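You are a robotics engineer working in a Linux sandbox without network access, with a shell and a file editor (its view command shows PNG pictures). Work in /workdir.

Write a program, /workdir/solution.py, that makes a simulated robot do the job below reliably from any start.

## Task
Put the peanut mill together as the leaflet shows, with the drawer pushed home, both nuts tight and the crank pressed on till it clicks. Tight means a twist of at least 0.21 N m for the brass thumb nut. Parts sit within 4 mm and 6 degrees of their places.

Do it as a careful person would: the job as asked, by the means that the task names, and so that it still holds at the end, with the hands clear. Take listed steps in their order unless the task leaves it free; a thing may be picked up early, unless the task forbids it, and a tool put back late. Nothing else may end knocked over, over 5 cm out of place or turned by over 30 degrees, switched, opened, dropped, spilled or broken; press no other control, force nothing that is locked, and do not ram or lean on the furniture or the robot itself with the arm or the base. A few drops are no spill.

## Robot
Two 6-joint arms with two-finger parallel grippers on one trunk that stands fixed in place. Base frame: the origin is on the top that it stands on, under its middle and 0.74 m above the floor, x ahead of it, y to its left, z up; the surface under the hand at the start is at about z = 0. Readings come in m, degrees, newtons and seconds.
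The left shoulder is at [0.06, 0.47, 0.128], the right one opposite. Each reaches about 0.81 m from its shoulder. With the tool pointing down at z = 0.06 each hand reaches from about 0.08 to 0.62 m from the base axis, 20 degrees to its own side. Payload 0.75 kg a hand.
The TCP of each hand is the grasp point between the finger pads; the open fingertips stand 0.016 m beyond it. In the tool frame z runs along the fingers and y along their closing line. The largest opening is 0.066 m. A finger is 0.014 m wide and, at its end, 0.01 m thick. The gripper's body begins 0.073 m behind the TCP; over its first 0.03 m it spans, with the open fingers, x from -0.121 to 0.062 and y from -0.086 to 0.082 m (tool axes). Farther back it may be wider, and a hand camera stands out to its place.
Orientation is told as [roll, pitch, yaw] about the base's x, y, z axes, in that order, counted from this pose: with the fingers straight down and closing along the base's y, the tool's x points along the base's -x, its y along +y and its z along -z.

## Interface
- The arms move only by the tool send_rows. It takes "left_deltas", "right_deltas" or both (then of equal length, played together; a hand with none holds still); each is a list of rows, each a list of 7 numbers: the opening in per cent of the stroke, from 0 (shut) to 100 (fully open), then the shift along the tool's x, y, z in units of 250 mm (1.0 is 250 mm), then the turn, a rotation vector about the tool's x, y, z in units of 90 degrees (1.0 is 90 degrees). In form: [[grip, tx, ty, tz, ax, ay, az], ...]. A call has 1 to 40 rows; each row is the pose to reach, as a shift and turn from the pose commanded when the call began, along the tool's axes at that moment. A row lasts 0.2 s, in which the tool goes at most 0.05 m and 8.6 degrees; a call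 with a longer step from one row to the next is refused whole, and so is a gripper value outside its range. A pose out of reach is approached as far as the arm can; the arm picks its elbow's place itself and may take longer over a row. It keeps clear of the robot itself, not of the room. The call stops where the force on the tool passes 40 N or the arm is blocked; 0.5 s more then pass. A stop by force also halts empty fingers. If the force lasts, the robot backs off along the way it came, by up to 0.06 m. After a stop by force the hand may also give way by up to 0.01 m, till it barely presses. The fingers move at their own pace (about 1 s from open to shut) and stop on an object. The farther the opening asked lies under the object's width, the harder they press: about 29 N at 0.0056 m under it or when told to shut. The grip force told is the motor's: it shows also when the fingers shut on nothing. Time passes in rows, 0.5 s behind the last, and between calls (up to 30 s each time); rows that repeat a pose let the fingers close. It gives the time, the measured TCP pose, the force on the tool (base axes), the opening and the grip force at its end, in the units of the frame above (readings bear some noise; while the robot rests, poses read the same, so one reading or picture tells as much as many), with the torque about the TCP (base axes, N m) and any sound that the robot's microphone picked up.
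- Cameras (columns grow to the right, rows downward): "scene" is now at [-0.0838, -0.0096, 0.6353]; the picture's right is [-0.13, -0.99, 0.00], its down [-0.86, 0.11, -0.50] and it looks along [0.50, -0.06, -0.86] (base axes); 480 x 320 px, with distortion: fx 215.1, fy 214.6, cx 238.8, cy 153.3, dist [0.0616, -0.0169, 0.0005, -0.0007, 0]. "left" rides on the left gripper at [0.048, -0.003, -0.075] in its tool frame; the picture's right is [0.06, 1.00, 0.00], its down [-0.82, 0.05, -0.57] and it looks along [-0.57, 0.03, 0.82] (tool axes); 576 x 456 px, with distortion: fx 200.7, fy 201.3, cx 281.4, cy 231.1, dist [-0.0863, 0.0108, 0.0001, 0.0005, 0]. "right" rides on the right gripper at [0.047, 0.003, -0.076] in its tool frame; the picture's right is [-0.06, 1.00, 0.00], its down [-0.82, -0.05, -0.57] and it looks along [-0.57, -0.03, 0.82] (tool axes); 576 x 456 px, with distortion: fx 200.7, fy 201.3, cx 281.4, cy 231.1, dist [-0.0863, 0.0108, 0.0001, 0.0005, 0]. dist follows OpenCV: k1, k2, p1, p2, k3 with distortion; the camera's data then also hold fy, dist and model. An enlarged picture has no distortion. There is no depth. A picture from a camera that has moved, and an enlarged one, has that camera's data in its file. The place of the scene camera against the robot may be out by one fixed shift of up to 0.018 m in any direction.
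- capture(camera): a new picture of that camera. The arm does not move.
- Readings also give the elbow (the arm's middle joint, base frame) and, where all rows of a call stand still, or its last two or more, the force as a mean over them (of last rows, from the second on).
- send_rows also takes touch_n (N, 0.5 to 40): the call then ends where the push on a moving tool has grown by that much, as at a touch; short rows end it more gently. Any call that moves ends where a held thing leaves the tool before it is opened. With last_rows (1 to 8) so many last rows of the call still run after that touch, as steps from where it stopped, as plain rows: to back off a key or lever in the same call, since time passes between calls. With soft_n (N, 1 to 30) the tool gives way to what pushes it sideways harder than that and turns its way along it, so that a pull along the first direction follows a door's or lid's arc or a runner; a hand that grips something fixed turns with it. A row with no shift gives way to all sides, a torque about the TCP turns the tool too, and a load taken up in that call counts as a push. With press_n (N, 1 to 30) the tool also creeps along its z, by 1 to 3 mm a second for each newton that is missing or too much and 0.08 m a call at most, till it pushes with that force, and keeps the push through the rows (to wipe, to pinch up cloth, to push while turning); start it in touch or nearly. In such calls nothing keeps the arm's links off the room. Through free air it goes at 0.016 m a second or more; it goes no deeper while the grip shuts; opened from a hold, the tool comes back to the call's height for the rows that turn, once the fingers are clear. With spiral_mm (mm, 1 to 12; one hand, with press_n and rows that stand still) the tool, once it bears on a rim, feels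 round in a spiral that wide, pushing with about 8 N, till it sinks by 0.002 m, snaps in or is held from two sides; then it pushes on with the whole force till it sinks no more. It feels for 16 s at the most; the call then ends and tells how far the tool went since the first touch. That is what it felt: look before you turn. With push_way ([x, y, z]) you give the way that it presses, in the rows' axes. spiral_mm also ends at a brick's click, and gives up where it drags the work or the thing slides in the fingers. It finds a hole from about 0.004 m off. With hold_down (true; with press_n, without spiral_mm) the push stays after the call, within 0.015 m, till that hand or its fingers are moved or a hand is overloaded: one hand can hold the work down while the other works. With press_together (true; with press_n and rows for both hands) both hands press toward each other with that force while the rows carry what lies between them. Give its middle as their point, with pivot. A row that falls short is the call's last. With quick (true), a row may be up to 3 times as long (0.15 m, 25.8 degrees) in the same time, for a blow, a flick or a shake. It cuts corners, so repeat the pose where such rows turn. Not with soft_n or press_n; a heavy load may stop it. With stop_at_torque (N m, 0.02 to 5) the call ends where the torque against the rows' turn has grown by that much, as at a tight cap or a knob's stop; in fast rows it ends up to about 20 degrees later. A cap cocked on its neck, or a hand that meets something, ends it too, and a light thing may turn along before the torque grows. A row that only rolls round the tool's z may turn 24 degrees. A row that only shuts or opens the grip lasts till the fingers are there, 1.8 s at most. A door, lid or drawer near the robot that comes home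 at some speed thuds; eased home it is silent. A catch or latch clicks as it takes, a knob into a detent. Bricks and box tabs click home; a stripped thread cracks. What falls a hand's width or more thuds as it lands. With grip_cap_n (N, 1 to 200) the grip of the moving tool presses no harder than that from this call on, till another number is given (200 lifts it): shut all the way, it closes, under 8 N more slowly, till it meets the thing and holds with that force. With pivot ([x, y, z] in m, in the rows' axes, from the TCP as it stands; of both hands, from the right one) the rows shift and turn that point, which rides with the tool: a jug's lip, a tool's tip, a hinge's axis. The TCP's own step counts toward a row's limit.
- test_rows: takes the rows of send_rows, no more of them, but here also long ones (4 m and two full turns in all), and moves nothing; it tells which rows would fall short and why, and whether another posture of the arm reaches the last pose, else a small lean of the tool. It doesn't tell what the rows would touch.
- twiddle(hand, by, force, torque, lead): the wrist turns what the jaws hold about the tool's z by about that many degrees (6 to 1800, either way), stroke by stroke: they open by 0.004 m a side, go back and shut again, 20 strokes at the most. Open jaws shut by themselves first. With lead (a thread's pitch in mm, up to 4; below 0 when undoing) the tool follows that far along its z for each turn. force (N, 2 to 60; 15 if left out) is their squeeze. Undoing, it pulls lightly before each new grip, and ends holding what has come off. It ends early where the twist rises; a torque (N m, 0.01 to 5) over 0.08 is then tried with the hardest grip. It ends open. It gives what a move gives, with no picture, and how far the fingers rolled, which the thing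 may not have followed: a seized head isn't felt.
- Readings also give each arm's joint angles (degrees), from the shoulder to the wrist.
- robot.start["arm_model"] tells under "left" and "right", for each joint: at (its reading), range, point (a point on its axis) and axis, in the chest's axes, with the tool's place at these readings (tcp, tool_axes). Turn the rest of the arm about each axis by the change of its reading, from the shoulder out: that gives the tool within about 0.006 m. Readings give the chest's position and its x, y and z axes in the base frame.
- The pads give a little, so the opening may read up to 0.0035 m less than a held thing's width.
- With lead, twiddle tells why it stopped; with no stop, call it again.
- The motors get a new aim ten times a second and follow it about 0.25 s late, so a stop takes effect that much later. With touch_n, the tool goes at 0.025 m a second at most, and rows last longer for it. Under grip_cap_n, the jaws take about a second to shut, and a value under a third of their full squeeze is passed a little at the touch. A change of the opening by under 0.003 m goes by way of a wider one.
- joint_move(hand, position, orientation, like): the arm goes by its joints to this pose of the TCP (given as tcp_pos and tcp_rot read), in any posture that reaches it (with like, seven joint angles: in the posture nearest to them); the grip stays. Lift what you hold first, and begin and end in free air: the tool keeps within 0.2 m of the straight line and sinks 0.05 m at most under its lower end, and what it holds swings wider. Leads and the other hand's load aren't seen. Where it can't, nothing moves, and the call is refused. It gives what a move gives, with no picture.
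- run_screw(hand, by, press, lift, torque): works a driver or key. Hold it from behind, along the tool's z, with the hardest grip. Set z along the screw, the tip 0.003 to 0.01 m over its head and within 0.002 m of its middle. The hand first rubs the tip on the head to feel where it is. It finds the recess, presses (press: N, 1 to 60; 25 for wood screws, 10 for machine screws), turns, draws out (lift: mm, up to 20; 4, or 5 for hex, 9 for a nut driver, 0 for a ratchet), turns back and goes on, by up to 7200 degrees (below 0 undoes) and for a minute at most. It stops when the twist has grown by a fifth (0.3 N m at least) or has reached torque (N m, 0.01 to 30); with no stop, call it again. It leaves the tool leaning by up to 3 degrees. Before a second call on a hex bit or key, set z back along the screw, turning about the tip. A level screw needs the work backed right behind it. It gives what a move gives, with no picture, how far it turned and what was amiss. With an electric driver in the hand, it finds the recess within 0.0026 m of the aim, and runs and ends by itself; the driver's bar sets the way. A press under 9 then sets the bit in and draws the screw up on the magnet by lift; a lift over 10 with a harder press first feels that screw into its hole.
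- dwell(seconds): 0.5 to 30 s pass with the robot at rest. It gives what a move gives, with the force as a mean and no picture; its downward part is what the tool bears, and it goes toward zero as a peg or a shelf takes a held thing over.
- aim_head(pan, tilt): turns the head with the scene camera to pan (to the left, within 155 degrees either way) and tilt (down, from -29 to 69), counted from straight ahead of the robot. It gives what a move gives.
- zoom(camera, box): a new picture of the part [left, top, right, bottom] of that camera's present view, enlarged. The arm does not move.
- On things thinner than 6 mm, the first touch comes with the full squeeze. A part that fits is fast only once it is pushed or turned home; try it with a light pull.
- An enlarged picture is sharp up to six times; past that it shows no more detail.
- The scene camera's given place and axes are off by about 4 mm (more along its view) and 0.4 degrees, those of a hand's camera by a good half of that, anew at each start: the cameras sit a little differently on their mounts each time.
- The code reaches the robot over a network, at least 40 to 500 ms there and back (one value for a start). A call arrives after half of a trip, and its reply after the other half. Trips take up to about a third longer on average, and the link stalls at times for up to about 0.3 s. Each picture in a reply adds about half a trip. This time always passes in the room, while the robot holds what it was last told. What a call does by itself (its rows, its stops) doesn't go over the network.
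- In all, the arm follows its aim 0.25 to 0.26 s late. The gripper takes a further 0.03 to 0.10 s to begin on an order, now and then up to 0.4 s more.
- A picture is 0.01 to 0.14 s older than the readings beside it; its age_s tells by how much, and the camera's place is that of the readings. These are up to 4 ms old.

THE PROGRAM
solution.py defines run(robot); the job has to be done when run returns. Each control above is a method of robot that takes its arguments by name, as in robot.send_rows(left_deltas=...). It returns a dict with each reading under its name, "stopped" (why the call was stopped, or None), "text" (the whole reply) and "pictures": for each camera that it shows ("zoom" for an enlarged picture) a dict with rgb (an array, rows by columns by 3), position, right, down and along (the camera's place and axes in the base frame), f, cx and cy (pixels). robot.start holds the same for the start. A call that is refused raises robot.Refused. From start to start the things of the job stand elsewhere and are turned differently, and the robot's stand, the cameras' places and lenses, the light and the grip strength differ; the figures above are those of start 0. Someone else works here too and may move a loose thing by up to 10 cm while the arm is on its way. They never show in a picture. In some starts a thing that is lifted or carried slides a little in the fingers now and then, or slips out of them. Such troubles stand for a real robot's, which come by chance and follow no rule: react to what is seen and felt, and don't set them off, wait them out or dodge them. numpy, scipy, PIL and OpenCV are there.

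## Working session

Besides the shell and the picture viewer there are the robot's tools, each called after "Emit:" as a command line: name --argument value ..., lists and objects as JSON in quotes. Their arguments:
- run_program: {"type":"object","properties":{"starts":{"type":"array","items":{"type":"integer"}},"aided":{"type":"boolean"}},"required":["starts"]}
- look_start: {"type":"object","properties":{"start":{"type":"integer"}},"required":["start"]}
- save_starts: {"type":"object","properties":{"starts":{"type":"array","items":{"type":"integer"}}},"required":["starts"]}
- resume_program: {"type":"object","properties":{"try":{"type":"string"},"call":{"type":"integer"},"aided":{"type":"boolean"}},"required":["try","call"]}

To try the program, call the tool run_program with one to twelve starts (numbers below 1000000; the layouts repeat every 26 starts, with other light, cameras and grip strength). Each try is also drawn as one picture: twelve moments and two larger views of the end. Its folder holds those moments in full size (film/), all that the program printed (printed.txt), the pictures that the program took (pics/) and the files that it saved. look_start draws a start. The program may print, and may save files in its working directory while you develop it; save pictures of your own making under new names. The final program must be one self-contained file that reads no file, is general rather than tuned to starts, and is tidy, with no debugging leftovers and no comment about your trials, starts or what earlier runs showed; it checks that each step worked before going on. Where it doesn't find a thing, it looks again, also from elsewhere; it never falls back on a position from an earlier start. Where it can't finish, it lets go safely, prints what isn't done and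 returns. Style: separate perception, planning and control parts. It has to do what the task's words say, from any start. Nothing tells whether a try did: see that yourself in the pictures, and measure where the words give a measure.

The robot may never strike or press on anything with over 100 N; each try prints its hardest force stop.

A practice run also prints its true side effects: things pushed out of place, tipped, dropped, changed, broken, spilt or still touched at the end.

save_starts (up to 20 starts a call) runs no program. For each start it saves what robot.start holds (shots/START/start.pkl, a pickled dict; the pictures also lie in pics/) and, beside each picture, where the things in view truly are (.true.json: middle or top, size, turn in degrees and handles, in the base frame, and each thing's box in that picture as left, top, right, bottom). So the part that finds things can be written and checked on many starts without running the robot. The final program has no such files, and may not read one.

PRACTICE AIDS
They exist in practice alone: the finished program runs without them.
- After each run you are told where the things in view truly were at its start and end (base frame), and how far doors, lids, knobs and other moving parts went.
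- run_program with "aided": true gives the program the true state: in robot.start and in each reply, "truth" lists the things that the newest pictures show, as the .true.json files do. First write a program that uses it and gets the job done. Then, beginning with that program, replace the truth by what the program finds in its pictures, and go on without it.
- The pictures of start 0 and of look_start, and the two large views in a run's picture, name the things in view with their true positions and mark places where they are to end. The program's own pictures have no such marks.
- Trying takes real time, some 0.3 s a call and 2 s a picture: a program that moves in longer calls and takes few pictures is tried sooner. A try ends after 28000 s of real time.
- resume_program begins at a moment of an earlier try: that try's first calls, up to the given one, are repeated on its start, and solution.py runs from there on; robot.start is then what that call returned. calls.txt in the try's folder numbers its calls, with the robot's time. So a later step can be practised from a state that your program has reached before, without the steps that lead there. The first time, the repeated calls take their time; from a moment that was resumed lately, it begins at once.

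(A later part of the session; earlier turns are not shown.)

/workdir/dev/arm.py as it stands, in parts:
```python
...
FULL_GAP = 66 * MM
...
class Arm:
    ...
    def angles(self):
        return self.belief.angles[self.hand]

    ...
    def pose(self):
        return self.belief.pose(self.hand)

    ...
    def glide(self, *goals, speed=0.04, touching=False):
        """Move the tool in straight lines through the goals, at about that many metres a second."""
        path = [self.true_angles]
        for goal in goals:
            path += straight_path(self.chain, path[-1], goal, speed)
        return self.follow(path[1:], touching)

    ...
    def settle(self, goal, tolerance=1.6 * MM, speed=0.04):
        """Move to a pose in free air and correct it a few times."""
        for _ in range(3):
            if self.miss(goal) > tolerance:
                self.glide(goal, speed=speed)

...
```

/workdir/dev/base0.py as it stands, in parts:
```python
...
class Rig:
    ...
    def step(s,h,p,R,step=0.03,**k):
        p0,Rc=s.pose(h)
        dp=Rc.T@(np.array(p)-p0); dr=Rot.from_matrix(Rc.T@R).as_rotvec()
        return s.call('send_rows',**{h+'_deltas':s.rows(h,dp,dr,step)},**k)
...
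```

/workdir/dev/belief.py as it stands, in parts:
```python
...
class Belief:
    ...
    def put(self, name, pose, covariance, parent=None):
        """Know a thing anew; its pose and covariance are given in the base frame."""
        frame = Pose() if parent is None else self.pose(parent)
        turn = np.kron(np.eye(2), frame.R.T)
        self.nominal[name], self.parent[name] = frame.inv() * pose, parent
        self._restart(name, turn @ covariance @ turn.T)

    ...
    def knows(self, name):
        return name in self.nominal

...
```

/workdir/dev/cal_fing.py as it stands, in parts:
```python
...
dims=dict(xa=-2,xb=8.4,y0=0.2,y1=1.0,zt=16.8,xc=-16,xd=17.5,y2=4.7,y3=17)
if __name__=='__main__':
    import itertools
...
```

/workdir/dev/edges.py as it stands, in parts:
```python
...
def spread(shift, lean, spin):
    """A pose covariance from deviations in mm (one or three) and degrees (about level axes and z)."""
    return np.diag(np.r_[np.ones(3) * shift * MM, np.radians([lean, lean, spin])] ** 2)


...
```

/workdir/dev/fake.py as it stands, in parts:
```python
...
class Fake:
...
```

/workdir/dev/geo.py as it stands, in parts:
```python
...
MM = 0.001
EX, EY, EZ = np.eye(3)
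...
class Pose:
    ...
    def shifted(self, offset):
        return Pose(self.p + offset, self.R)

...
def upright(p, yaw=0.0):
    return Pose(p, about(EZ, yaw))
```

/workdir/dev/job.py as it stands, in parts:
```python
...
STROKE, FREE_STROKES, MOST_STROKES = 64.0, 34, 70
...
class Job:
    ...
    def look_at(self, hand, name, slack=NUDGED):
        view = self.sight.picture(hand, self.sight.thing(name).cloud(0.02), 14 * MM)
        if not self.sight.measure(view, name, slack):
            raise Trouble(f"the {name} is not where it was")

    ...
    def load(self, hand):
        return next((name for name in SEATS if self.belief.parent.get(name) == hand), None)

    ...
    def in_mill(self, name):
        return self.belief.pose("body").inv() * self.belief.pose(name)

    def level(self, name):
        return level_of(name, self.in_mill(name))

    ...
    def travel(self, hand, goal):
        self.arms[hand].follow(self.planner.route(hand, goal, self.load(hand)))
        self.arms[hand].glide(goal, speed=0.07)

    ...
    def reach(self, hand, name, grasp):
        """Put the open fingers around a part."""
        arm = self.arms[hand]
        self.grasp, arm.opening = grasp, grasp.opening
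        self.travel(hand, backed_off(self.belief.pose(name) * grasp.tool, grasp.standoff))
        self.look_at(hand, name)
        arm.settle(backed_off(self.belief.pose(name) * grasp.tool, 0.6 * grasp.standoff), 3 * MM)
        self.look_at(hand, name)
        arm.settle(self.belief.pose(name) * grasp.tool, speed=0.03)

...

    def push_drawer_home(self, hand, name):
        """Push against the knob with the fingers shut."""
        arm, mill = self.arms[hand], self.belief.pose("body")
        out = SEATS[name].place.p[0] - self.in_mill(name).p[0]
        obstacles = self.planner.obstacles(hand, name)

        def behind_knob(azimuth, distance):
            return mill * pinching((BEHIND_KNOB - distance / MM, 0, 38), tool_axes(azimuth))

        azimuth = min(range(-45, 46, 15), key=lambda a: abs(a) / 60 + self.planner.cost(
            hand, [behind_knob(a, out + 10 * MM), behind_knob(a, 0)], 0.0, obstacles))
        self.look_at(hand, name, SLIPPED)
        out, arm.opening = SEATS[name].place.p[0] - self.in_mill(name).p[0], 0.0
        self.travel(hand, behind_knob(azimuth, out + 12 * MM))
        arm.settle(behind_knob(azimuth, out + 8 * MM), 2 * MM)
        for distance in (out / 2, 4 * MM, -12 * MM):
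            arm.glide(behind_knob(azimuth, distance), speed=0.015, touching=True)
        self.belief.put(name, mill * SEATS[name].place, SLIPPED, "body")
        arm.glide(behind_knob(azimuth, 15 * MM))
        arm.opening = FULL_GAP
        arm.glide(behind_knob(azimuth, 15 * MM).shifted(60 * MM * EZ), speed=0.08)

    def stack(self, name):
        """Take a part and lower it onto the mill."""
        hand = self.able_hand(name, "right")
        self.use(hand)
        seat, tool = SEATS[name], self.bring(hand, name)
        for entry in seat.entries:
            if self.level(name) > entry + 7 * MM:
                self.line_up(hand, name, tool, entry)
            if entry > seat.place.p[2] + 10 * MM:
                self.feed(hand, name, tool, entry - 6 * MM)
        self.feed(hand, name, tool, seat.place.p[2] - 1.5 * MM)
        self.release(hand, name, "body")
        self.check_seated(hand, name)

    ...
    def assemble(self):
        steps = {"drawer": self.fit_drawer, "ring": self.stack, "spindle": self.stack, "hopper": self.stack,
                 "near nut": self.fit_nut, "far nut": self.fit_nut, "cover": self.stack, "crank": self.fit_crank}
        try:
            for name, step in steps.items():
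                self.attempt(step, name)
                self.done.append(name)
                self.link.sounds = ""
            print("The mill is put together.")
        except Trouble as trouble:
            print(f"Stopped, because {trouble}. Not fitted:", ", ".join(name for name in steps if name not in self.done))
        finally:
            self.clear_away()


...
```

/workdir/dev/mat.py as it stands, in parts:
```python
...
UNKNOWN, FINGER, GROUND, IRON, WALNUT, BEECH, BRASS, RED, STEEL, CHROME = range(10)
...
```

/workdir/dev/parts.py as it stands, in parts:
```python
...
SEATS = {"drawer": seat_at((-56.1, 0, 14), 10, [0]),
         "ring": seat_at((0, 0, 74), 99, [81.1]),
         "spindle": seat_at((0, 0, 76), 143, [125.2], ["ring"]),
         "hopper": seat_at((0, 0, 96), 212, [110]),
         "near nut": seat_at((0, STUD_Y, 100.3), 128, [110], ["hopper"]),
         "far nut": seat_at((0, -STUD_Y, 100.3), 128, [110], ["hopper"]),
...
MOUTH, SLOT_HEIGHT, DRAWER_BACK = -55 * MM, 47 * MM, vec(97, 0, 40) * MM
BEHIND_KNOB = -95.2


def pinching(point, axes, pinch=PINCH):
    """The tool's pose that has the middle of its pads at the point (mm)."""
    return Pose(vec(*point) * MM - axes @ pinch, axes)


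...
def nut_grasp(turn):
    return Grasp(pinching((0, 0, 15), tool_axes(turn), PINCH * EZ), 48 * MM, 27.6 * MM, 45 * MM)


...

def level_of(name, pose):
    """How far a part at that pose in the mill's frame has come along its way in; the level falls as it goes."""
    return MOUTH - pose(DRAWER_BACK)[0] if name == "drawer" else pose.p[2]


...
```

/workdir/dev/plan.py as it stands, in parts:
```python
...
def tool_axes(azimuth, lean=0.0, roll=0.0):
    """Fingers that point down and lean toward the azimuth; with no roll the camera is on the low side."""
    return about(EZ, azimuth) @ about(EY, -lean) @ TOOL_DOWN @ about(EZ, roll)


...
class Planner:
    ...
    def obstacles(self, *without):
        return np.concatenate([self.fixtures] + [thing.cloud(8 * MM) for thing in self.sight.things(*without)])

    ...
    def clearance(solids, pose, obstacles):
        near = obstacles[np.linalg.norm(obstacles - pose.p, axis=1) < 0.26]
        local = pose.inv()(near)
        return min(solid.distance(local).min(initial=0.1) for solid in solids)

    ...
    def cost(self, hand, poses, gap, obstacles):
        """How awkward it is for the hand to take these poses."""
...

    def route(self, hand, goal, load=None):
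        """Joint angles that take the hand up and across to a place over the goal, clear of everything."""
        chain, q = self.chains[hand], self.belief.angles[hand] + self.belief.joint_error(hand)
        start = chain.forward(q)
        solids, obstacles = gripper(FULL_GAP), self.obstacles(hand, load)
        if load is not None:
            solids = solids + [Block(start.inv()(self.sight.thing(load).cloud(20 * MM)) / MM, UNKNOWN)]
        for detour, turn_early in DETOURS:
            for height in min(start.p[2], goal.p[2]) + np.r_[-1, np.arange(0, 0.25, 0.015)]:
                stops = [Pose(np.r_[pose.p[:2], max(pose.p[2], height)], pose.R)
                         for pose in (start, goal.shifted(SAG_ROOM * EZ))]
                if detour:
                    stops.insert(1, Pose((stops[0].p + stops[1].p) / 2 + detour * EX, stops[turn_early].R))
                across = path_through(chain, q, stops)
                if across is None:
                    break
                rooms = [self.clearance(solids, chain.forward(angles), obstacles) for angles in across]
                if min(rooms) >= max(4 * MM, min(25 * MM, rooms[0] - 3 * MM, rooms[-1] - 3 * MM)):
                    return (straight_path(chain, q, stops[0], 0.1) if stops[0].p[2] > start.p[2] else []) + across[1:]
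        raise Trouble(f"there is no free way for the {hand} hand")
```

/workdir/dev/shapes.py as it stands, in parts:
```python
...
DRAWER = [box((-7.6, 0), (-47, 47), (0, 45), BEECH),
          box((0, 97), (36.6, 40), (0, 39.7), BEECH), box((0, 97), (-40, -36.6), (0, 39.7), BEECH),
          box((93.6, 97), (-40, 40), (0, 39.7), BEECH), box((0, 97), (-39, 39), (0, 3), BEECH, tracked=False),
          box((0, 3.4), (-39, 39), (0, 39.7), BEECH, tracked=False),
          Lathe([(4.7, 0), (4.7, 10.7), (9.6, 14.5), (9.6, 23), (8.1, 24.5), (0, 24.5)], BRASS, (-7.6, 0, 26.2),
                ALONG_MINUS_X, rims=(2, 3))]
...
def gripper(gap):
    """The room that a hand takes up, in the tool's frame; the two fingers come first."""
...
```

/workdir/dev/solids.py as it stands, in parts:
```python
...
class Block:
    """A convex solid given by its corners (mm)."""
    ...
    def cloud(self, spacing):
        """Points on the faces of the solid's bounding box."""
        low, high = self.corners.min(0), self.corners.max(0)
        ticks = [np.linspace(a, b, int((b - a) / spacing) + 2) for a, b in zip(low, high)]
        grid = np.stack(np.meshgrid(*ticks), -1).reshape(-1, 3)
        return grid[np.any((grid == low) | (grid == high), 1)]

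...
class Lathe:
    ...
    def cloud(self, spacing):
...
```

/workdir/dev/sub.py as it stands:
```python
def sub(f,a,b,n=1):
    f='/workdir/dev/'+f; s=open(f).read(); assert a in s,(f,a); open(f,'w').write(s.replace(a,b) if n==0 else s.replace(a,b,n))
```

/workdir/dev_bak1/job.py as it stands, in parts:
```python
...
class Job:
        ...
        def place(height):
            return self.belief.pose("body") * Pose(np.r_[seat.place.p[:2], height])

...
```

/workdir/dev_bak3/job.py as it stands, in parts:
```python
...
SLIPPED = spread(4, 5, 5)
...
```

```bash
cd /workdir/dev && cat arm.py devtail.py off.py fake.py; cat ../lg
```

```text
# ----------------------------------------------------------------------------
# Control: moving an arm
# ----------------------------------------------------------------------------
FULL_GAP = 66 * MM
TREMOR = np.radians(0.16)
ROLL_STEP = 23.0


def dead_band(chain, q):
    """How far a command has to lead each joint before it moves; the shoulder's grows with the load on it."""
    points = chain.links(q)[1]
    return np.radians([0.31, 0.05 + 1.5 * np.linalg.norm((points[4] - points[1])[:2]), 0.45, 0.18, 0.18, 0.23])


class Friction:
    """Learns each soft joint's sag and the size of its dead band from moves in free air (a Kalman filter)."""

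    def __init__(self):
        self.sag, self.scale = np.zeros(6), np.ones(6)
        self.P = np.array([np.diag([np.radians(0.4), 0.2]) ** 2] * 6)

    def loosen(self, sag, scale=0.0):
        self.P[:, 0, 0] += np.radians(sag) ** 2
        self.P[:, 1, 1] += scale ** 2

    def learn(self, lead, sense, band):
        """Take in by how much the command leads the joints at the end of a move."""
        surprise = lead - self.sag - sense * band * self.scale
        H, noise = np.c_[np.ones(6), sense * band], (TREMOR + band * (1 - np.abs(sense))) ** 2
        if np.any(surprise ** 2 > 16 * (np.einsum("ja,jab,jb->j", H, self.P, H) + noise)):
            self.loosen(np.degrees(surprise))
        PH = np.einsum("jab,jb->ja", self.P, H)
        gain = PH / (np.sum(H * PH, 1) + noise)[:, None]
        self.scale = np.clip(self.scale + gain[:, 1] * surprise, 0.5, 1.8)
        self.sag = self.sag + gain[:, 0] * surprise
        self.P -= gain[:, :, None] * PH[:, None, :]


class Arm:
    """One arm. Poses given to it are true ones: it allows for the joints' offsets and for their friction."""

    def __init__(self, link, hand):
        self.link, self.hand = link, hand
        self.belief, self.chain = link.belief, link.chains[hand]
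        self.friction, self.sense = Friction(), np.zeros(6)
        self.aim = self.angles.copy()
        self.opening = FULL_GAP

    @property
    def angles(self):
        return self.belief.angles[self.hand]

    @property
    def true_angles(self):
        return self.angles + self.belief.joint_error(self.hand)

    @property
    def pose(self):
        return self.belief.pose(self.hand)

    @property
    def gap(self):
        return self.link.gap(self.hand)

    @property
    def squeeze(self):
        return self.link.readings[self.hand + "_grip_force"]

    def send(self, poses, openings=None, **options):
        """Send rows, given as poses relative to the commanded pose."""
        grips = np.clip(100 * np.array(openings or [self.opening] * len(poses)) / FULL_GAP, 0, 100)
        rows = [np.r_[grip, pose.p / 0.25, rotvec_of(pose.R) / (np.pi / 2)].tolist() for grip, pose in zip(grips, poses)]
        return self.link.call("send_rows", **{self.hand + "_deltas": rows}, **options)

    def set_opening(self, opening):
        self.opening = opening
        self.friction.loosen(0.15)
        return self.send([Pose()] * 2)

    def lead(self, q):
        return self.friction.sag + self.sense * self.friction.scale * dead_band(self.chain, q)

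    def forget_aim(self):
        """A stop sets the command to the measured pose."""
        self.friction.loosen(0.3)
        self.aim = self.angles.copy()

    def check(self, reply):
        if reply["stopped"]:
            self.forget_aim()
            raise Trouble(f"the {self.hand} arm was stopped: {reply['stopped']}")

    def follow(self, path, touching=False, **options):
        """Go through the true joint angles of the path."""
        targets = np.array(path) - self.belief.joint_error(self.hand)
        before, commands = self.angles.copy(), []
        for previous, target in zip([before, *targets], targets):
            self.sense = np.clip(self.sense + (target - previous) / (0.4 * TREMOR), -1, 1)
            commands.append(target + self.lead(target))
        commands = self._subdivided(commands) + commands[-1:]
        for first in range(0, len(commands), 40):
            part, origin = commands[first:first + 40], self.chain.forward(self.aim).inv()
            reply = self.send([origin * self.chain.forward(q) for q in part], **options)
            self.aim = part[-1]
            self.check(reply)
        moved = np.linalg.norm(self.angles - before)
        self.friction.loosen(0.9 * moved, 0.06 * moved)
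        if not touching:
            self.friction.learn(self.aim - self.angles, self.sense, dead_band(self.chain, self.angles))
        return reply

    def _subdivided(self, commands):
        """The commands with more put between them where a step would be too long for one row."""
        result = []
        for a, b in zip([self.aim, *commands], commands):
            step = self.chain.forward(b).minus(self.chain.forward(a))
            pieces = int(max(np.linalg.norm(step[:3]) / 0.042, np.linalg.norm(step[3:]) / 0.13)) + 1
            result += list(np.linspace(a, b, pieces + 1)[1:])
        return result

    def glide(self, *goals, speed=0.04, touching=False):
        """Move the tool in straight lines through the goals, at about that many metres a second."""
        path = [self.true_angles]
        for goal in goals:
            path += straight_path(self.chain, path[-1], goal, speed)
        return self.follow(path[1:], touching)

    def miss(self, goal, point=(0, 0, 0)):
        """How far a point of the tool is from its place (m), a turn counting by its effect at 40 mm."""
        pose = self.pose
        return np.hypot(np.linalg.norm(pose(point) - goal(point)), 0.04 * np.linalg.norm(goal.minus(pose)[3:]))

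    def settle(self, goal, tolerance=1.6 * MM, speed=0.04):
        """Move to a pose in free air and correct it a few times."""
        for _ in range(3):
            if self.miss(goal) > tolerance:
                self.glide(goal, speed=speed)

    def roll(self, pose, *steps):
        """Aim at the pose and roll the wrist by each (degrees, opening) of the steps, the fingers moving first.

        Rolling shakes the other joints' friction loose, so their commands get no lead.
        """
        q = self.chain.inverse(pose, self.true_angles)
        if q is None:
            raise Trouble("a pose is out of reach")
        self.sense, free = np.zeros(6), steps[-1][1] > self.gap or len(steps) > 1
        start = np.r_[(q - self.belief.joint_error(self.hand) + self.lead(q))[:5], self.aim[5]]
        shift = self.chain.forward(self.aim).inv() * self.chain.forward(start)
        rows, openings, turned = [Pose()], [steps[0][1]], 0.0
        for degrees, self.opening in steps:
            angles = np.linspace(turned, turned + degrees, int(np.ceil(abs(degrees) / ROLL_STEP)) + 1)
            rows += [shift * Pose(R=about(EZ, angle)) for angle in (*angles, angles[-1])]
            openings += [self.opening] * (len(angles) + 1)
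            turned = angles[-1]
        reply = self.send(rows, openings)
        way = np.sign(self.chain.links(start)[2][5] @ self.chain.forward(start).R[:, 2])
        self.aim = start + np.eye(6)[5] * way * np.radians(turned)
        self.check(reply)
        if free:
            lead = np.r_[(self.aim - self.angles)[:5], self.friction.sag[5]]
            self.friction.loosen(0.1)
            self.friction.learn(lead, self.sense, dead_band(self.chain, q))

    def twist_until(self, torque, degrees):
        """Shut the fingers and roll the wrist, by so many degrees at most. Returns whether it met that torque."""
        angles, self.opening = np.linspace(0, degrees, int(degrees / 7) + 2), 0.0
        reply = self.send([Pose(R=about(EZ, angle)) for angle in (0, *angles)], stop_at_torque=torque)
        if reply["stopped"]:
            self.forget_aim()
        else:
            self.aim = self.chain.inverse(self.chain.forward(self.aim) * Pose(R=about(EZ, degrees)), self.angles)
        return "torque" in (reply["stopped"] or "")


# ============================ DEV ONLY ============================
import pickle as _pk, time as _time, traceback as _tb, base64 as _b64, zlib as _zl
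np.set_printoptions(suppress=True, precision=2, linewidth=200)
class _D: calls=0; pics=0; job=None; log=open('log.txt','w'); views=[]; cur=None; truth=None
def _say(*a):
    print('[%d %.0fs]'%(_D.calls,_D.job.link.readings['clock'] if _D.job else 0),*a,file=_D.log,flush=True)
def _wrap(cls,name):
    def deco(f):
        orig=getattr(cls,name); setattr(cls,name,lambda self,*a,**k:f(orig,self,*a,**k))
    return deco
def _p6(P): return '%s %s'%((P.p*1000).round(1),np.degrees(rotvec_of(P.R)).round(1))
def _s6(s): return '%s %s'%((s[:3]*1000).round(1),np.degrees(s[3:]).round(1))
@_wrap(Link,'call')
def _(orig,self,name,**k):
    _D.calls+=1; r=orig(self,name,**k)
    if r.get('truth'): _D.truth=r['truth']
    extra=[l for l in r['text'].split('\n') if not l.startswith(('clock','left_','right_','chest','head pan','left joints','right joints'))]
    if name not in('zoom','capture') and (extra or r['stopped']): _say('   ',name,{a:b for a,b in k.items() if 'deltas' not in a and a!='push_way'},' / '.join(extra)[:500], '' if r['stopped'] is None or r['stopped'] in r['text'] else r['stopped'])
    return r
def _held(self): return [_p6(self.belief.pose('body').inv()*self.belief.pose(n)) for n,p in self.belief.parent.items() if p==self.hand and n in SHAPES]
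@_wrap(Arm,'follow')
def _(orig,self,path,touching=False,**k):
    goal=self.chain.forward(path[-1]); d=np.linalg.norm(goal.p-self.pose.p)*1000
    try: return orig(self,path,touching,**k)
    finally:
        R=self.link.readings
        _say('  move',self.hand[0],'T' if touching else ' ','%5.1f'%d,'to',(goal.p*1000).round(0),'err',_s6(self.pose.minus(goal)),'F',np.array(R[self.hand+'_force']).round(0),'gap %.1f'%(self.gap*1000),*_held(self),
             *(('dq',np.degrees(self.true_angles-path[-1]).round(2),self.friction.scale.round(2),np.degrees(self.friction.sag).round(1)) if DEV.get('dq') else ()))
@_wrap(Arm,'set_opening')
def _(orig,self,o):
    r=orig(self,o); _say('  grip',self.hand[0],'%.0f'%(o*1000),'gap %.1f'%(self.gap*1000),'force',r[self.hand+'_grip_force']); return r
@_wrap(Arm,'twist_until')
def _(orig,self,*a,**k):
    P=self.pose; ok=orig(self,*a,**k); r=self.link.readings
    _say('  twist',self.hand[0],ok,'turned',_s6(self.pose.minus(P)),'torque',r[self.hand+'_wrist_torque'],'gap %.1f'%(self.gap*1000),r[self.hand+'_grip_force']); _nuts(self); return ok
def _nuts(arm):
    if DEV.get('nuts'):
        arm.link.call('capture',camera=arm.hand); _say('      nut',[(t['yaw'],t['tilt'],t['foot_top_z'][0]) for t in _D.truth if 'thumb' in t['name'] and np.linalg.norm(t['centre']-arm.pose.p)<.04])
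@_wrap(Arm,'roll')
def _(orig,self,*a,**k):
    t=self.link.readings['clock']; tw=orig(self,*a,**k); r=self.link.readings
    _say('  roll',self.hand[0],[round(x[0]) for x in a[1:]],'pinch',_p6(self.belief.pose('body').inv()*self.pose*Pose(PINCH*EZ,TOOL_DOWN)),'F',np.array(r[self.hand+'_force']).round(0),'gap %.1f'%(self.gap*1000),r[self.hand+'_grip_force'],'%.1fs'%(r['clock']-t)); _nuts(self)
def _flush():
    if _D.cur is not None: cv2.imwrite('v%03d.jpg'%_D.cur[2],_D.cur[1]); _D.cur=None
@_wrap(Sight,'picture')
def _(orig,self,*a,**k):
    _flush(); v=orig(self,*a,**k); v.number=_D.calls
    _D.views.append((_D.calls,v.camera,_pk.dumps(_state(_D.job))))
    return v
_hunt=hunt_pose; _last=[]
def hunt_pose(*a,**k):
    f=_hunt(*a,**k); _last.append(f); return f
@_wrap(Sight,'measure')
def _(orig,self,view,name,slack=None,**kw):
    before=self.belief.pose(view.camera).inv()*self.belief.pose(name); _last.clear(); t=_time.time()
    ok=orig(self,view,name,slack,**kw)
    cam=self.belief.pose(view.camera); view.pose=cam; now=self.belief.pose(name); step=now.minus(cam*before)
    rel='' if name in HANDS or name=='body' or not self.belief.knows('body') else 'in mill '+_p6(self.belief.pose('body').inv()*now)
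    _say(' see',view.camera[:5],name,'OK' if ok else 'FAIL',' '.join('%.2f/%d'%(f.support,f.count) for f in _last),'moved',_s6(step),rel,'f%.0f %.1fs'%(view.f[0],_time.time()-t))
    if _D.cur is None or _D.cur[0] is not view:
        _flush(); _D.cur=[view,cv2.resize(view.rgb[:,:,::-1].copy(),None,fx=1.5,fy=1.5,interpolation=cv2.INTER_CUBIC),view.number]
    th=Thing(fingertips(self.link.gap(name)),now) if name in HANDS else self.thing(name)
    o=Outline(view,th,self.things(name))
    if len(o):
        for p in (o.in_picture(now)[0]+.5)*1.5-.5: cv2.circle(_D.cur[1],(int(p[0]*16),int(p[1]*16)),14,((255,255,0) if name=='body' else (0,255,0)) if ok else (0,0,255),-1,cv2.LINE_AA,4)
    return ok
def _state(job):
    b=job.belief
    return dict(x=b.x,P=b.P,slots=b.slots,nominal={k:(v.p,v.R) for k,v in b.nominal.items()},parent=b.parent,angles=b.angles,
                arms={h:(a.aim,a.opening,a.sense,vars(a.friction)) for h,a in job.arms.items()},gaps={h:job.link.gap(h) for h in HANDS},calls=_D.calls,
                extra={k:v for k,v in vars(job).items() if k not in('link','belief','sight','planner','arms','grasp','taken_from')},taken=job.taken_from and (job.taken_from.p,job.taken_from.R),
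                grasp=job.grasp and {**vars(job.grasp),'tool':(job.grasp.tool.p,job.grasp.tool.R)})
def _restore(job,s):
    b=job.belief; b.x,b.P,b.slots,b.parent,b.angles=s['x'],s['P'],s['slots'],s['parent'],s['angles']; b.nominal={k:Pose(*v) for k,v in s['nominal'].items()}
    for h,v in s['arms'].items():
        a=job.arms[h]; a.aim,a.opening=v[:2]
        if len(v)>2: a.sense=v[2]; vars(a.friction).update(v[3] if 'scale' in v[3] else {})
    if s.get('grasp'): job.grasp=Grasp(**{**s['grasp'],'tool':Pose(*s['grasp']['tool'])})
    job.taken_from=s.get('taken') and Pose(*s['taken'])
    _D.calls=s['calls']; vars(job).update(s['extra'])
    if 'calibrated' not in s['extra']: job.calibrated=set(HANDS)
def checkpoint(label):
    st={k:v for k,v in _D.start.items() if k!='truth'}; st['pictures']={c:{**p,'rgb':np.zeros_like(p['rgb'])} for c,p in st['pictures'].items()}
    open('ck%d.bin'%_D.calls,'wb').write(_zl.compress(_pk.dumps((st,_state(_D.job))))); _say('=== checkpoint',_D.calls,label,'offsets',*[np.degrees(_D.job.belief.joint_error(h)).round(1) for h in HANDS])
def truth(*names):
    names=[" nut" if n=="nut" else n for n in names]
    for t in _D.truth or []:
        if any(n in t['name'] for n in names): _say('   truth',{k:v for k,v in t.items() if k not in('box','size')})
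@_wrap(Job,'__init__')
def _(orig,self,robot):
    if DEV.get('state'):
        st,s=_pk.loads(_zl.decompress(_b64.b64decode(DEV['state']))); now=robot.start; robot.start=st; _D.start=st
        orig(self,robot); _D.job=self; _restore(self,s)
        if 'clock' in now: self.link.readings=now
        else: self.link.readings=robot.dwell(seconds=0.5); _D.calls+=1
    else:
        _D.start=robot.start; orig(self,robot); _D.job=self
for _n in DEV.get('trace',()):
    def _mk(n):
        @_wrap(Job,n)
        def _(orig,self,*a,**k):
            if n in DEV.get('marks',()): checkpoint('%s %s'%(n,[x for x in a if isinstance(x,str)]))
            else: _say('---',n,[x for x in a if isinstance(x,str)])
            if n=='recover' and _D.truth:
                self.link.call('capture',camera='scene'); truth(a[0].split()[-1])
            try: return orig(self,*a,**k)
            except Trouble as e: _say('!!! trouble in',n,':',e); raise
    if hasattr(Job,_n): _mk(_n)
@_wrap(Job,'attempt')
def _(orig,self,step,name):
    if name in self.done: self.done.remove(name); return
    return orig(self,step,name)
_run=globals().get('trial',run)
def run(robot):
    t=_time.time()
    try: _run(robot)
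    except Exception as e: _say(repr(e) if isinstance(e,Trouble) else _tb.format_exc()); print(_tb.format_exc()[-200:])
    finally:
        _flush()
        if _D.job: checkpoint('end')
        _pk.dump(_D.views,open('views.pkl','wb')); _say('real time %.0f'%(_time.time()-t))
"""offline replay: from off import *; job,view=load(run,call)"""
import pickle,zlib,glob,json,os,sys,time,types
MODS='head geo mat solids shapes edges search belief sight kin plan parts link arm job'.split()
for _m in MODS: exec(compile(open(f'/workdir/dev/{_m}.py').read(),_m,'exec'))
np.set_printoptions(suppress=True,precision=2,linewidth=190)
def loadpic(path):
    p=json.load(open(path[:-4]+'.json')); p['rgb']=cv2.imread(path)[:,:,::-1].copy()
    for k in ('position','right','down','along'): p[k]=np.array(p[k])
    return p
def restore(job,s):
    b=job.belief; b.x,b.P,b.slots,b.parent,b.angles=s['x'].copy(),s['P'].copy(),s['slots'],s['parent'],s['angles']; b.nominal={k:Pose(*v) for k,v in s['nominal'].items()}
    job.link.readings={**job.link.readings,**{h+'_finger_gap':g for h,g in s['gaps'].items()}}; vars(job).update(s['extra'])
def rundir(run): return glob.glob('/workdir/runs/%03d_*'%run)[0] if isinstance(run,int) else '/workdir/runs/'+run
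def jobof(run,ck=None):
    d=rundir(run); st,s=pickle.loads(zlib.decompress(open(d+'/ck%d.bin'%ck if ck else glob.glob(d+'/ck*.bin')[0],'rb').read()))
    job=Job(types.SimpleNamespace(start=st)); restore(job,s); return job
def views(run): return pickle.load(open(rundir(run)+'/views.pkl','rb'))
def load(run,call):
    job=jobof(run); V=views(run); k=[v[0] for v in V].index(call); restore(job,pickle.loads(V[k][2]))
    files=sorted(f for f in glob.glob(rundir(run)+'/pics/*zoom.png'))
    view=View(loadpic(files[k-len(V)]),V[k][1]); view.pose=job.belief.pose(view.camera); return job,view
def draw(view,things,others=(),scale=1.5,img=None,col=(0,255,0)):
    if img is None: img=cv2.resize(view.rgb[:,:,::-1].copy(),None,fx=scale,fy=scale,interpolation=cv2.INTER_CUBIC)
    for t in things:
        o=Outline(view,t,[x for x in list(things)+list(others) if x is not t])
        if len(o):
            for p in (o.in_picture(t.pose)[0]+.5)*scale-.5: cv2.circle(img,(int(p[0]*16),int(p[1]*16)),14,col,-1,cv2.LINE_AA,4)
    return img
def tile(ims,cols,out='/tmp/m.png'):
    h=max(i.shape[0] for i in ims); w=max(i.shape[1] for i in ims); M=np.zeros(((len(ims)+cols-1)//cols*h,cols*w,3),np.uint8)
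    for k,i in enumerate(ims):
        r,c=divmod(k,cols); M[r*h:r*h+i.shape[0],c*w:c*w+i.shape[1]]=i
    cv2.imwrite(out,M)
def s6(s): return '%s %s'%((s[:3]*1000).round(1),np.degrees(s[3:]).round(1))
def p6(P): return s6(np.r_[P.p,rotvec_of(P.R)])
import sys; sys.path.insert(0,"/workdir/dev"); from off import *
TR={'peanut mill body':('body',(10.4,0,-62.5)),'mill drawer':('drawer',(-32.45,0,-22.5)),'grinding ring':('ring',(0,0,-11)),'grinding spindle':('spindle',(0,0,-59)),'mill hopper':('hopper',(0,0,-27.5)),'hopper cover':('cover',(0,0,-13)),'brass thumb nut':('near nut',(0,0,-9)),'mill crank':('crank',(0,35.2,-27))}
def truths(tr): return [(TR[t['name']][0],upright(t['centre'],t['yaw']+90)*Pose(vec(*TR[t['name']][1])*MM)) for t in tr if t['name'] in TR]
class Fake:
    Refused=KeyError
    def __init__(s,st):
        s.start=pickle.load(open(f'/workdir/shots/{st}/start.pkl','rb')); t=json.load(open(f'/workdir/shots/{st}/pics/000_scene.true.json'))
        s.truth=truths(t if isinstance(t,list) else t.get('things') or t.get('truth'))
    def zoom(s,camera,box):
        p=s.start['pictures'][camera]; v=View(p); k=v.size[0]/(box[2]-box[0]); W,H=v.size.astype(int)
        q={a:p[a] for a in ('position','right','down','along')}; q.update(f=v.f[0]*k,cx=(v.centre[0]-box[0])*k,cy=(v.centre[1]-box[1])*k,rgb=np.zeros((H,W,3),np.uint8))
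        z=View(q); uv=np.stack(np.meshgrid(np.arange(W),np.arange(H)),-1).reshape(-1,2)
        m=v.project(z.pose.p+z.rays(uv)).reshape(H,W,2).astype(np.float32)
        q['rgb']=cv2.remap(np.ascontiguousarray(v.rgb),m,None,cv2.INTER_CUBIC,borderMode=cv2.BORDER_REPLICATE); return dict(pictures=dict(zoom=q))
STARTS=sorted(int(s) for s in os.listdir('/workdir/shots'))
#!/bin/bash
# lg run from to [width] : compact log
f=$(ls -d /workdir/runs/$1/log.txt /workdir/runs/$1*/log.txt 2>/dev/null | head -1)
sed 's/  */ /g; s/\[ /[/g; s/ \]/]/g; s/-0\. /0 /g; s/\([0-9]\)\. /\1 /g; s/\([0-9]\)\.\]/\1]/g; s/ f[0-9]* [0-9.]*s$//' $f | { [ -z "$DQ" ] && sed 's/ dq .*//' || cat; } | awk -v a=${2:-0} -v b=${3:-99999} '{ if (match($0,/^\[[0-9]+ /)) n=substr($0,2,RLENGTH-2)+0; if (n>=a && n<=b) print }' | cut -c1-${4:-200}
```

```bash
cd /workdir && ls shots | sort -n | tr '\n' ' '; echo; ./lg 029_start5 20 40 170 | grep -av "body OK" | head -70
```

```text
0 1 2 3 4 5 6 7 8 9 10 11 12 26 27 28 29 30 31 32 33 34 35 36 37 38 52 53 54 55 56 57 58 59 60 61 62 63 64 78 79 80 81 82 83 84 85 86 87 88 89 90 104 105 106 107 108 109 110 111 112 113 114 115 116 130 131 132 133 134 135 136 137 
[20 81s] move l 19.4 to [83 61 93] err [0.1 -0.2 -0.5] [0.1 -0.3 0.4] F [0 0 2] gap 3.4 [-164.5 -0.6 78.8] [-0.1 39.7 0.4]
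[21 81s] see left drawer OK 0.78/294 moved [0 0 -0] [0 0 0] in mill [-164.2 -1 78.6] [-0.3 39.7 0.4]
[22 81s] see scene drawer OK 0.79/315 moved [-0.3 0.2 0] [0.1 0 -0.1] in mill [-164.4 -0.6 78.6] [-0.2 39.7 0.3]
[23 87s] move l 5.8 to [88 62 93] err [0.4 0.7 0.1] [0.1 0.3 -0.1] F [-2 5 -2] gap 3.4 [-158.6 0.7 79.8] [0.1 40.3 -0]
[24 91s] move l T 9.4 to [92 62 85] err [0 0.8 -0.1] [0.1 0.1 -0.1] F [2 -6 -2] gap 3.4 [-151.3 0.9 61.6] [0.1 27.4 -0.1]
[25 94s] move l T 5.8 to [93 62 79] err [0.2 0.8 0.2] [0.1 0 -0.2] F [1 -2 -1] gap 3.4 [-147.7 1 52.3] [0.2 21.5 -0.2]
[26 94s] see left drawer OK 0.72/270 moved [0 0 -0] [0 0 -0] in mill [-147.2 0.6 52.6] [0 21.5 -0.2]
[27 94s] see scene drawer OK 0.88/212 moved [-0.2 0 0] [0 0 -0] in mill [-147.4 0.7 52.7] [0 21.5 -0.2]
[28 105s] move l T 22.5 to [101 64 58] err [0.5 0.2 -0.7] [0.3 -0.2 0.1] F [1 -2 0] gap 3.4 [-128.4 0.2 20] [0.3 2.1 0.1]
[29 107s] move l T 12.2 to [113 66 55] err [1.2 1.5 -0.2] [0.3 -0.3 0.1] F [-1 -5 -2] gap 3.4 [-113.3 1.4 16.7] [0.2 -0.3 0.1]
[30 110s] move l T 11.6 to [126 67 55] err [-1.4 0.8 -1.1] [0.1 -0.3 -0] F [0 -5 -2] gap 3.4 [-103.1 1 15.9] [0.1 -0.3 -0]
[31 110s] see left drawer OK 0.69/240 moved [0 0 -0] [0 0 -0] in mill [-103.1 0.9 16.7] [0 -0.3 0.1]
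[32 110s] see scene drawer OK 0.78/160 moved [0.1 0 0] [0 0 0] in mill [-103 0.9 16.8] [0 -0.2 0.1]
[33 117s] move l T 3.3 to [125 67 52] err [-0.2 0.7 0.4] [0.1 -0.2 -0.1] F [0 0 2] gap 3.4 [-103.2 0.8 14] [0.1 -0.2 -0.1]
[33 117s] --- release ['left', 'drawer', 'body']
[34 118s] grip l 19 gap 19.1 force 0.0
[35 121s] move l 50.0 to [115 66 101] err [-0.3 1.1 -0.1] [0.3 -0.2 0] F [0 0 -3] gap 19.1
[35 121s] === checkpoint 35 push_drawer_home ['left', 'drawer'] offsets [-1.1 -0.1 0 2.9 2 -0.2] [0 0 0 0 0 0]
[36 121s] see left drawer OK 0.76/276 moved [0 -0.1 -0.8] [-0.1 0.2 -0.1] in mill [-103.3 0.6 13.5] [0 0 -0.2]
[36 121s] !!! trouble in push_drawer_home : there is no free way for the left hand
[36 121s] !!! trouble in fit_drawer : there is no free way for the left hand
[36 121s] === checkpoint 36 recover ['drawer'] offsets [-1.1 -0.1 0 2.9 2 -0.2] [0 0 0 0 0 0]
[37 121s] truth {'name': 'mill drawer', 'centre': [0.147, 0.035, 0.037], 'yaw': -82.0, 'tilt': 0, 'foot_top_z': [0.014, 0.059]}
[37 121s] truth {'name': 'drawer tray', 'centre': [0.141, 0.279, 0.007], 'yaw': -87.0, 'tilt': 0, 'foot_top_z': [0.0, 0.014]}
[38 142s] grip l 31 gap 31.2 force 0.1
[39 144s] move l 30.0 to [107 65 135] err [0 -0.5 -0.4] [0.1 0.1 -0.2] F [1 0 -3] gap 31.2
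[40 150s] move l 405.8 to [300 400 258] err [-0.9 2.4 -1.7] [-1.8 0.3 0] F [-3 1 -3] gap 31.2
```

```bash
cd /workdir && cat > /tmp/p1.py <<'E'
import sys; sys.path.insert(0,"/workdir/dev"); from fake import *
def truejob(st):
    f=Fake(st); job=Job(f)
    for n,p in f.truth:
        if n=='near nut' and job.belief.knows(n): n='far nut'
        job.belief.put(n,p,spread(1,1,1))
    return job
if __name__=='__main__':
  for st in range(13):
    job=truejob(st); P=job.planner; mill=job.belief.pose('body'); obs=P.obstacles('left','right','drawer')
    R=[]
    for side in (1,-1):
      for az in range(-60,61,15):
        for lean in (0,10,20):
            push=pinching((-16.6,side*26,38),tool_axes(az,lean))
            poses=[mill*SEATS['drawer'].place.shifted(-d*MM*EX)*push for d in (56,0)]
            R.append((round(P.cost('left',poses,0.0,obs),2),side,az,lean,[round(1000*P.clearance(gripper(0),p,obs)) for p in poses]))
    R.sort(); print(st,(mill.p*1000).round(),round(mill.yaw),R[:3], [r for r in R if r[1:4]==(1,0,10)])
E
python3 /tmp/p1.py
```

```text
0 [233.  69.   1.] 0 [(np.float64(0.16), 1, 0, 20, [24, 9]), (np.float64(0.97), 1, 0, 10, [38, 5]), (np.float64(1.15), 1, -15, 20, [15, 6])] [(np.float64(0.97), 1, 0, 10, [38, 5])]
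1 [246.  62.   1.] 13 [(np.float64(0.97), -1, 0, 10, [27, 5]), (np.float64(0.97), 1, 0, 10, [27, 5]), (np.float64(1.72), -1, -15, 10, [28, 3])] [(np.float64(0.97), 1, 0, 10, [27, 5])]
2 [254.  35.   1.] -9 [(np.float64(0.16), 1, 0, 20, [35, 9]), (np.float64(0.69), 1, -15, 20, [23, 6]), (np.float64(0.97), -1, 0, 10, [22, 5])] [(np.float64(0.97), 1, 0, 10, [38, 5])]
3 [236.  29.   0.] -5 [(np.float64(0.16), 1, 0, 20, [21, 9]), (np.float64(0.97), 1, 0, 10, [23, 5]), (np.float64(1.67), 1, -45, 20, [19, 3])] [(np.float64(0.97), 1, 0, 10, [23, 5])]
4 [233.  72.   1.] -3 [(np.float64(0.16), 1, 0, 20, [23, 9]), (np.float64(0.75), 1, -15, 20, [18, 6]), (np.float64(0.97), 1, 0, 10, [38, 5])] [(np.float64(0.97), 1, 0, 10, [38, 5])]
5 [217.  45.   1.] 8 [(np.float64(2.74), 1, 0, 0, [18, 1]), (np.float64(2.78), -1, 0, 0, [18, 1]), (np.float64(3.73), 1, 15, 0, [24, -2])] [(np.float64(7.62), 1, 0, 10, [2, 5])]
6 [244.  58.   1.] -9 [(np.float64(0.16), 1, 0, 20, [25, 9]), (np.float64(0.65), -1, 0, 20, [15, 9]), (np.float64(0.69), 1, -15, 20, [27, 6])] [(np.float64(0.97), 1, 0, 10, [38, 5])]
7 [248.  35.   1.] -10 [(np.float64(0.16), 1, 0, 20, [28, 9]), (np.float64(0.69), 1, -15, 20, [22, 6]), (np.float64(0.97), 1, 0, 10, [38, 5])] [(np.float64(0.97), 1, 0, 10, [38, 5])]
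8 [251.  63.   1.] -6 [(np.float64(0.16), 1, 0, 20, [33, 9]), (np.float64(0.69), 1, -15, 20, [29, 6]), (np.float64(0.97), -1, 0, 10, [22, 5])] [(np.float64(0.97), 1, 0, 10, [38, 5])]
9 [244.  49.   1.] -13 [(np.float64(0.16), -1, 0, 20, [21, 9]), (np.float64(0.16), 1, 0, 20, [26, 9]), (np.float64(0.69), 1, -15, 20, [31, 6])] [(np.float64(0.97), 1, 0, 10, [38, 5])]
10 [243.  55.   1.] -15 [(np.float64(0.16), 1, 0, 20, [34, 9]), (np.float64(0.69), 1, -15, 20, [39, 6]), (np.float64(0.73), -1, 0, 20, [15, 9])] [(np.float64(0.97), 1, 0, 10, [38, 5])]
11 [237.  34.   1.] 1 [(np.float64(1.13), 1, 0, 10, [17, 5]), (np.float64(1.4), 1, -15, 20, [14, 6]), (np.float64(1.72), 1, 15, 10, [22, 3])] [(np.float64(1.13), 1, 0, 10, [17, 5])]
12 [229.  60.   1.] -10 [(np.float64(0.16), 1, 0, 20, [23, 9]), (np.float64(0.69), 1, -15, 20, [25, 6]), (np.float64(0.97), 1, 0, 10, [29, 5])] [(np.float64(0.97), 1, 0, 10, [29, 5])]
```

```bash
cd /workdir/dev && cat > /tmp/e1.py <<'E'
import sys; sys.path.insert(0,'/workdir/dev')
from sub import sub
sub('parts.py','''BEHIND_KNOB = -95.2
''','')
sub('parts.py','''def level_of(name, pose):''','''def drawer_push(short, side, azimuth, lean):
    """The shut hand's pose in the mill's frame at the drawer's front, with the drawer that far short of home.

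    It bears on one side of the knob. It has the given lean near the pole, and leans back as it nears the mill.
    """
    axes = tool_axes(azimuth, np.interp(short, (5 * MM, 50 * MM), (20, lean)))
    return SEATS["drawer"].place.shifted(-short * EX) * pinching((-16.6, side * 26, 38), axes)


def level_of(name, pose):''')
sub('plan.py','''    def route(self, hand, goal, load=None):''','''    def way_to_push(self, hand, short):
        """The least awkward side, azimuth and lean at which to push the drawer that last stretch."""
        mill, obstacles = self.belief.pose("body"), self.obstacles(hand, "drawer")
        ways = [(side, azimuth, lean) for side in (1, -1) for azimuth in (0, -15, 15, 30) for lean in (20, 10, 0, -10)]
        return min(ways, key=lambda way: (20 - way[2]) / 40 + self.cost(
            hand, [mill * drawer_push(distance, *way) for distance in (short + 8 * MM, short / 2, 0)], 0.0, obstacles))

    def route(self, hand, goal, gap, load=None):''')
sub('plan.py','solids, obstacles = gripper(FULL_GAP), self.obstacles(hand, load)','solids, obstacles = gripper(gap), self.obstacles(hand, load)')
s=open('job.py').read()
a=s.index('    def push_drawer_home'); b=s.index('    def stack(')
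s=s[:a]+'''    def push_drawer_home(self, hand, name):
        """Push against the drawer's front with the fingers shut."""
        arm, home = self.arms[hand], SEATS[name].place

        def short():
            return home.p[0] - self.in_mill(name).p[0]

        def tool(distance):
            return self.belief.pose("body") * drawer_push(distance, *way)

        way = self.planner.way_to_push(hand, short())
        arm.set_opening(0.0)
        self.travel(hand, tool(short() + 8 * MM).shifted(30 * MM * EZ))
        self.look_at(hand, name, SLIPPED)
        arm.settle(tool(short() + 7 * MM), 2 * MM)
        for distance in (short() / 2, 4 * MM, -12 * MM):
            arm.glide(tool(distance), speed=0.015, touching=True)
        self.belief.put(name, self.belief.pose("body") * home, SLIPPED, "body")
        arm.glide(tool(10 * MM))
        arm.glide(tool(10 * MM).shifted(45 * MM * EZ), speed=0.08)
        arm.set_opening(FULL_GAP)

'''+s[b:]
open('job.py','w').write(s)
sub('job.py','''        self.arms[hand].follow(self.planner.route(hand, goal, self.load(hand)))
        self.arms[hand].glide(goal, speed=0.07)''','''        arm = self.arms[hand]
        arm.follow(self.planner.route(hand, goal, max(arm.gap, arm.opening), self.load(hand)))
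        arm.glide(goal, speed=0.07)''')
E
python3 /tmp/e1.py
cat > /workdir/dev/dry.py <<'E'
"""dry run: perfect kinematics and sight, random layouts; reports planning troubles and least clearances"""
import sys; sys.path.insert(0,"/workdir/dev"); from fake import *
import off, traceback
def truejob(st):
    f=Fake(st); job=Job(f)
    for n,p in f.truth:
        if n=='near nut' and job.belief.knows(n): n='far nut'
        job.belief.put(n,p,spread(1,1,1))
    return job
class V:
    def has_colour(s,uv,m): return np.ones(uv.shape[:-1])
    def project(s,p): return p[...,:2]
def make(st,mill=None,moves={}):
    job=truejob(st); b=job.belief; job.link.readings=dict(job.link.readings); job.log=[]; job.step=None
    if mill is not None: b.put('body',mill,spread(1,1,1))
    for n,p in moves.items(): b.put(n,p,spread(1,1,1))
    S=job.sight; S.picture=lambda *a,**k:V(); S.measure=lambda *a,**k:True; S.take_stock=lambda *a,**k:[]
    for hand,arm in job.arms.items():
        def gap(arm=arm,hand=hand):
            job.link.readings[hand+'_finger_gap']=max(arm.opening,job.grasp.width if job.grasp and (job.load(hand) or job.gripping==hand) else 0)
        def follow(path,touching=False,arm=arm,hand=hand,gap=gap):
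            gap(); load=job.load(hand); P=job.planner; obs=P.obstacles(hand,load,job.step)
            for q in path:
                b.angles[hand]=q; pose=arm.pose; sol=gripper(arm.gap)
                body=P.clearance(sol[2:],pose,obs); fing=P.clearance(sol[:2],pose,obs)
                pole=P.clearance([Block(s.cloud(10*MM)/MM,UNKNOWN) for s in (DRAWER[0],DRAWER[-1])],b.pose(load),P.fixtures) if load=='drawer' else .1
                job.log.append((job.step,hand,body,fing,pole,np.degrees(q)))
            if job.step=='crank' and load and job.level('crank')<.181: job.link.sounds='click'
        def set_opening(o,arm=arm,hand=hand,gap=gap):
            arm.opening=o; job.gripping=hand if o==0 and sys._getframe(1).f_code.co_name=='grip' else None; gap()
        arm.follow=follow; arm.set_opening=set_opening
    job.gripping=None
    def screw(hand,name,side):
        arm=job.arms[hand]; seat=SEATS[name].place
        for az in (STROKE/2,-STROKE/2,0): arm.glide(b.pose('body')*seat*nut_grasp(-90*side+az).tool)
        b.put(name,b.pose('body')*seat,spread(1,1,1),'body')
    job.screw=screw
    def attempt(step,name):
        job.step=name; step(name)
    job.attempt=attempt
    return job
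def report(job):
    out=[]
    for st in dict.fromkeys(l[0] for l in job.log):
        L=np.array([l[2:5] for l in job.log if l[0]==st])*1000; m=L.min(0)
        if m[0]<8 or m[1]<2 or m[2]<4: out.append('%s body %.0f fing %.0f pole %.0f'%(st,*m))
    return out
def one(seed):
    import io,contextlib
    r=np.random.default_rng(seed); st=STARTS[r.integers(len(STARTS))]
    mill=None if seed<13 else upright((r.uniform(.21,.26),r.uniform(.022,.08),0),r.uniform(-16,16))
    if seed<13: st=seed
    job=make(st,mill); o=io.StringIO()
    try:
        with contextlib.redirect_stdout(o): job.assemble()
    except Exception: o.write(traceback.format_exc()[-400:])
    m=job.belief.pose('body')
    return '%d st%d %s %.0f %s %s'%(seed,st,(m.p[:2]*1000).round(),m.yaw,o.getvalue().strip().replace('The mill is put together.','ok'),report(job))
if __name__=='__main__':
    from multiprocessing import Pool
    with Pool(os.cpu_count()) as p:
        for s in p.imap(one,range(int(sys.argv[1]),int(sys.argv[2]))): print(s,flush=True)
E
nproc; cd /workdir; time OMP_NUM_THREADS=1 OPENBLAS_NUM_THREADS=1 python3 dev/dry.py 0 13
```

```text
2
0 st0 [233.  69.] 0 ok ['drawer body 24 fing -3 pole 17', 'ring body 20 fing 2 pole 100']
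1 st1 [246.  62.] 13 ok ['drawer body 13 fing -3 pole 12', 'ring body 18 fing 1 pole 100']
2 st2 [254.  35.] -9 ok ['drawer body 13 fing -3 pole 9', 'ring body 25 fing 2 pole 100']
3 st3 [236.  29.] -5 ok ['drawer body 13 fing -3 pole 9', 'ring body 25 fing 2 pole 100']
4 st4 [233.  72.] -3 ok ['drawer body 22 fing -3 pole 18', 'ring body 19 fing 2 pole 100']
5 st5 [217.  45.] 8 ok ['drawer body 6 fing -3 pole 13', 'ring body 24 fing 2 pole 100']
6 st6 [244.  58.] -9 ok ['drawer body 25 fing -3 pole 25', 'ring body 18 fing 2 pole 100']
7 st7 [248.  35.] -10 ok ['drawer body 28 fing -3 pole 22', 'ring body 24 fing 2 pole 100']
8 st8 [251.  63.] -6 ok ['drawer body 13 fing -3 pole 8', 'ring body 25 fing 2 pole 100']
9 st9 [244.  49.] -13 Stopped, because there is no free way for the left hand. Not fitted: drawer, ring, spindle, hopper, near nut, far nut, cover, crank []
10 st10 [243.  55.] -15 ok ['drawer body 13 fing -3 pole 29', 'ring body 16 fing 1 pole 100', 'far nut body 1 fing -2 pole 100']
11 st11 [237.  34.] 1 ok ['drawer body 17 fing -3 pole 12', 'ring body 26 fing 2 pole 100']
12 st12 [229.  60.] -10 ok ['drawer body 13 fing -3 pole 15', 'ring body 17 fing 2 pole 100', 'far nut body 4 fing -3 pole 100']
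real	9m35.123s
user	16m47.671s
sys	0m4.148s
```

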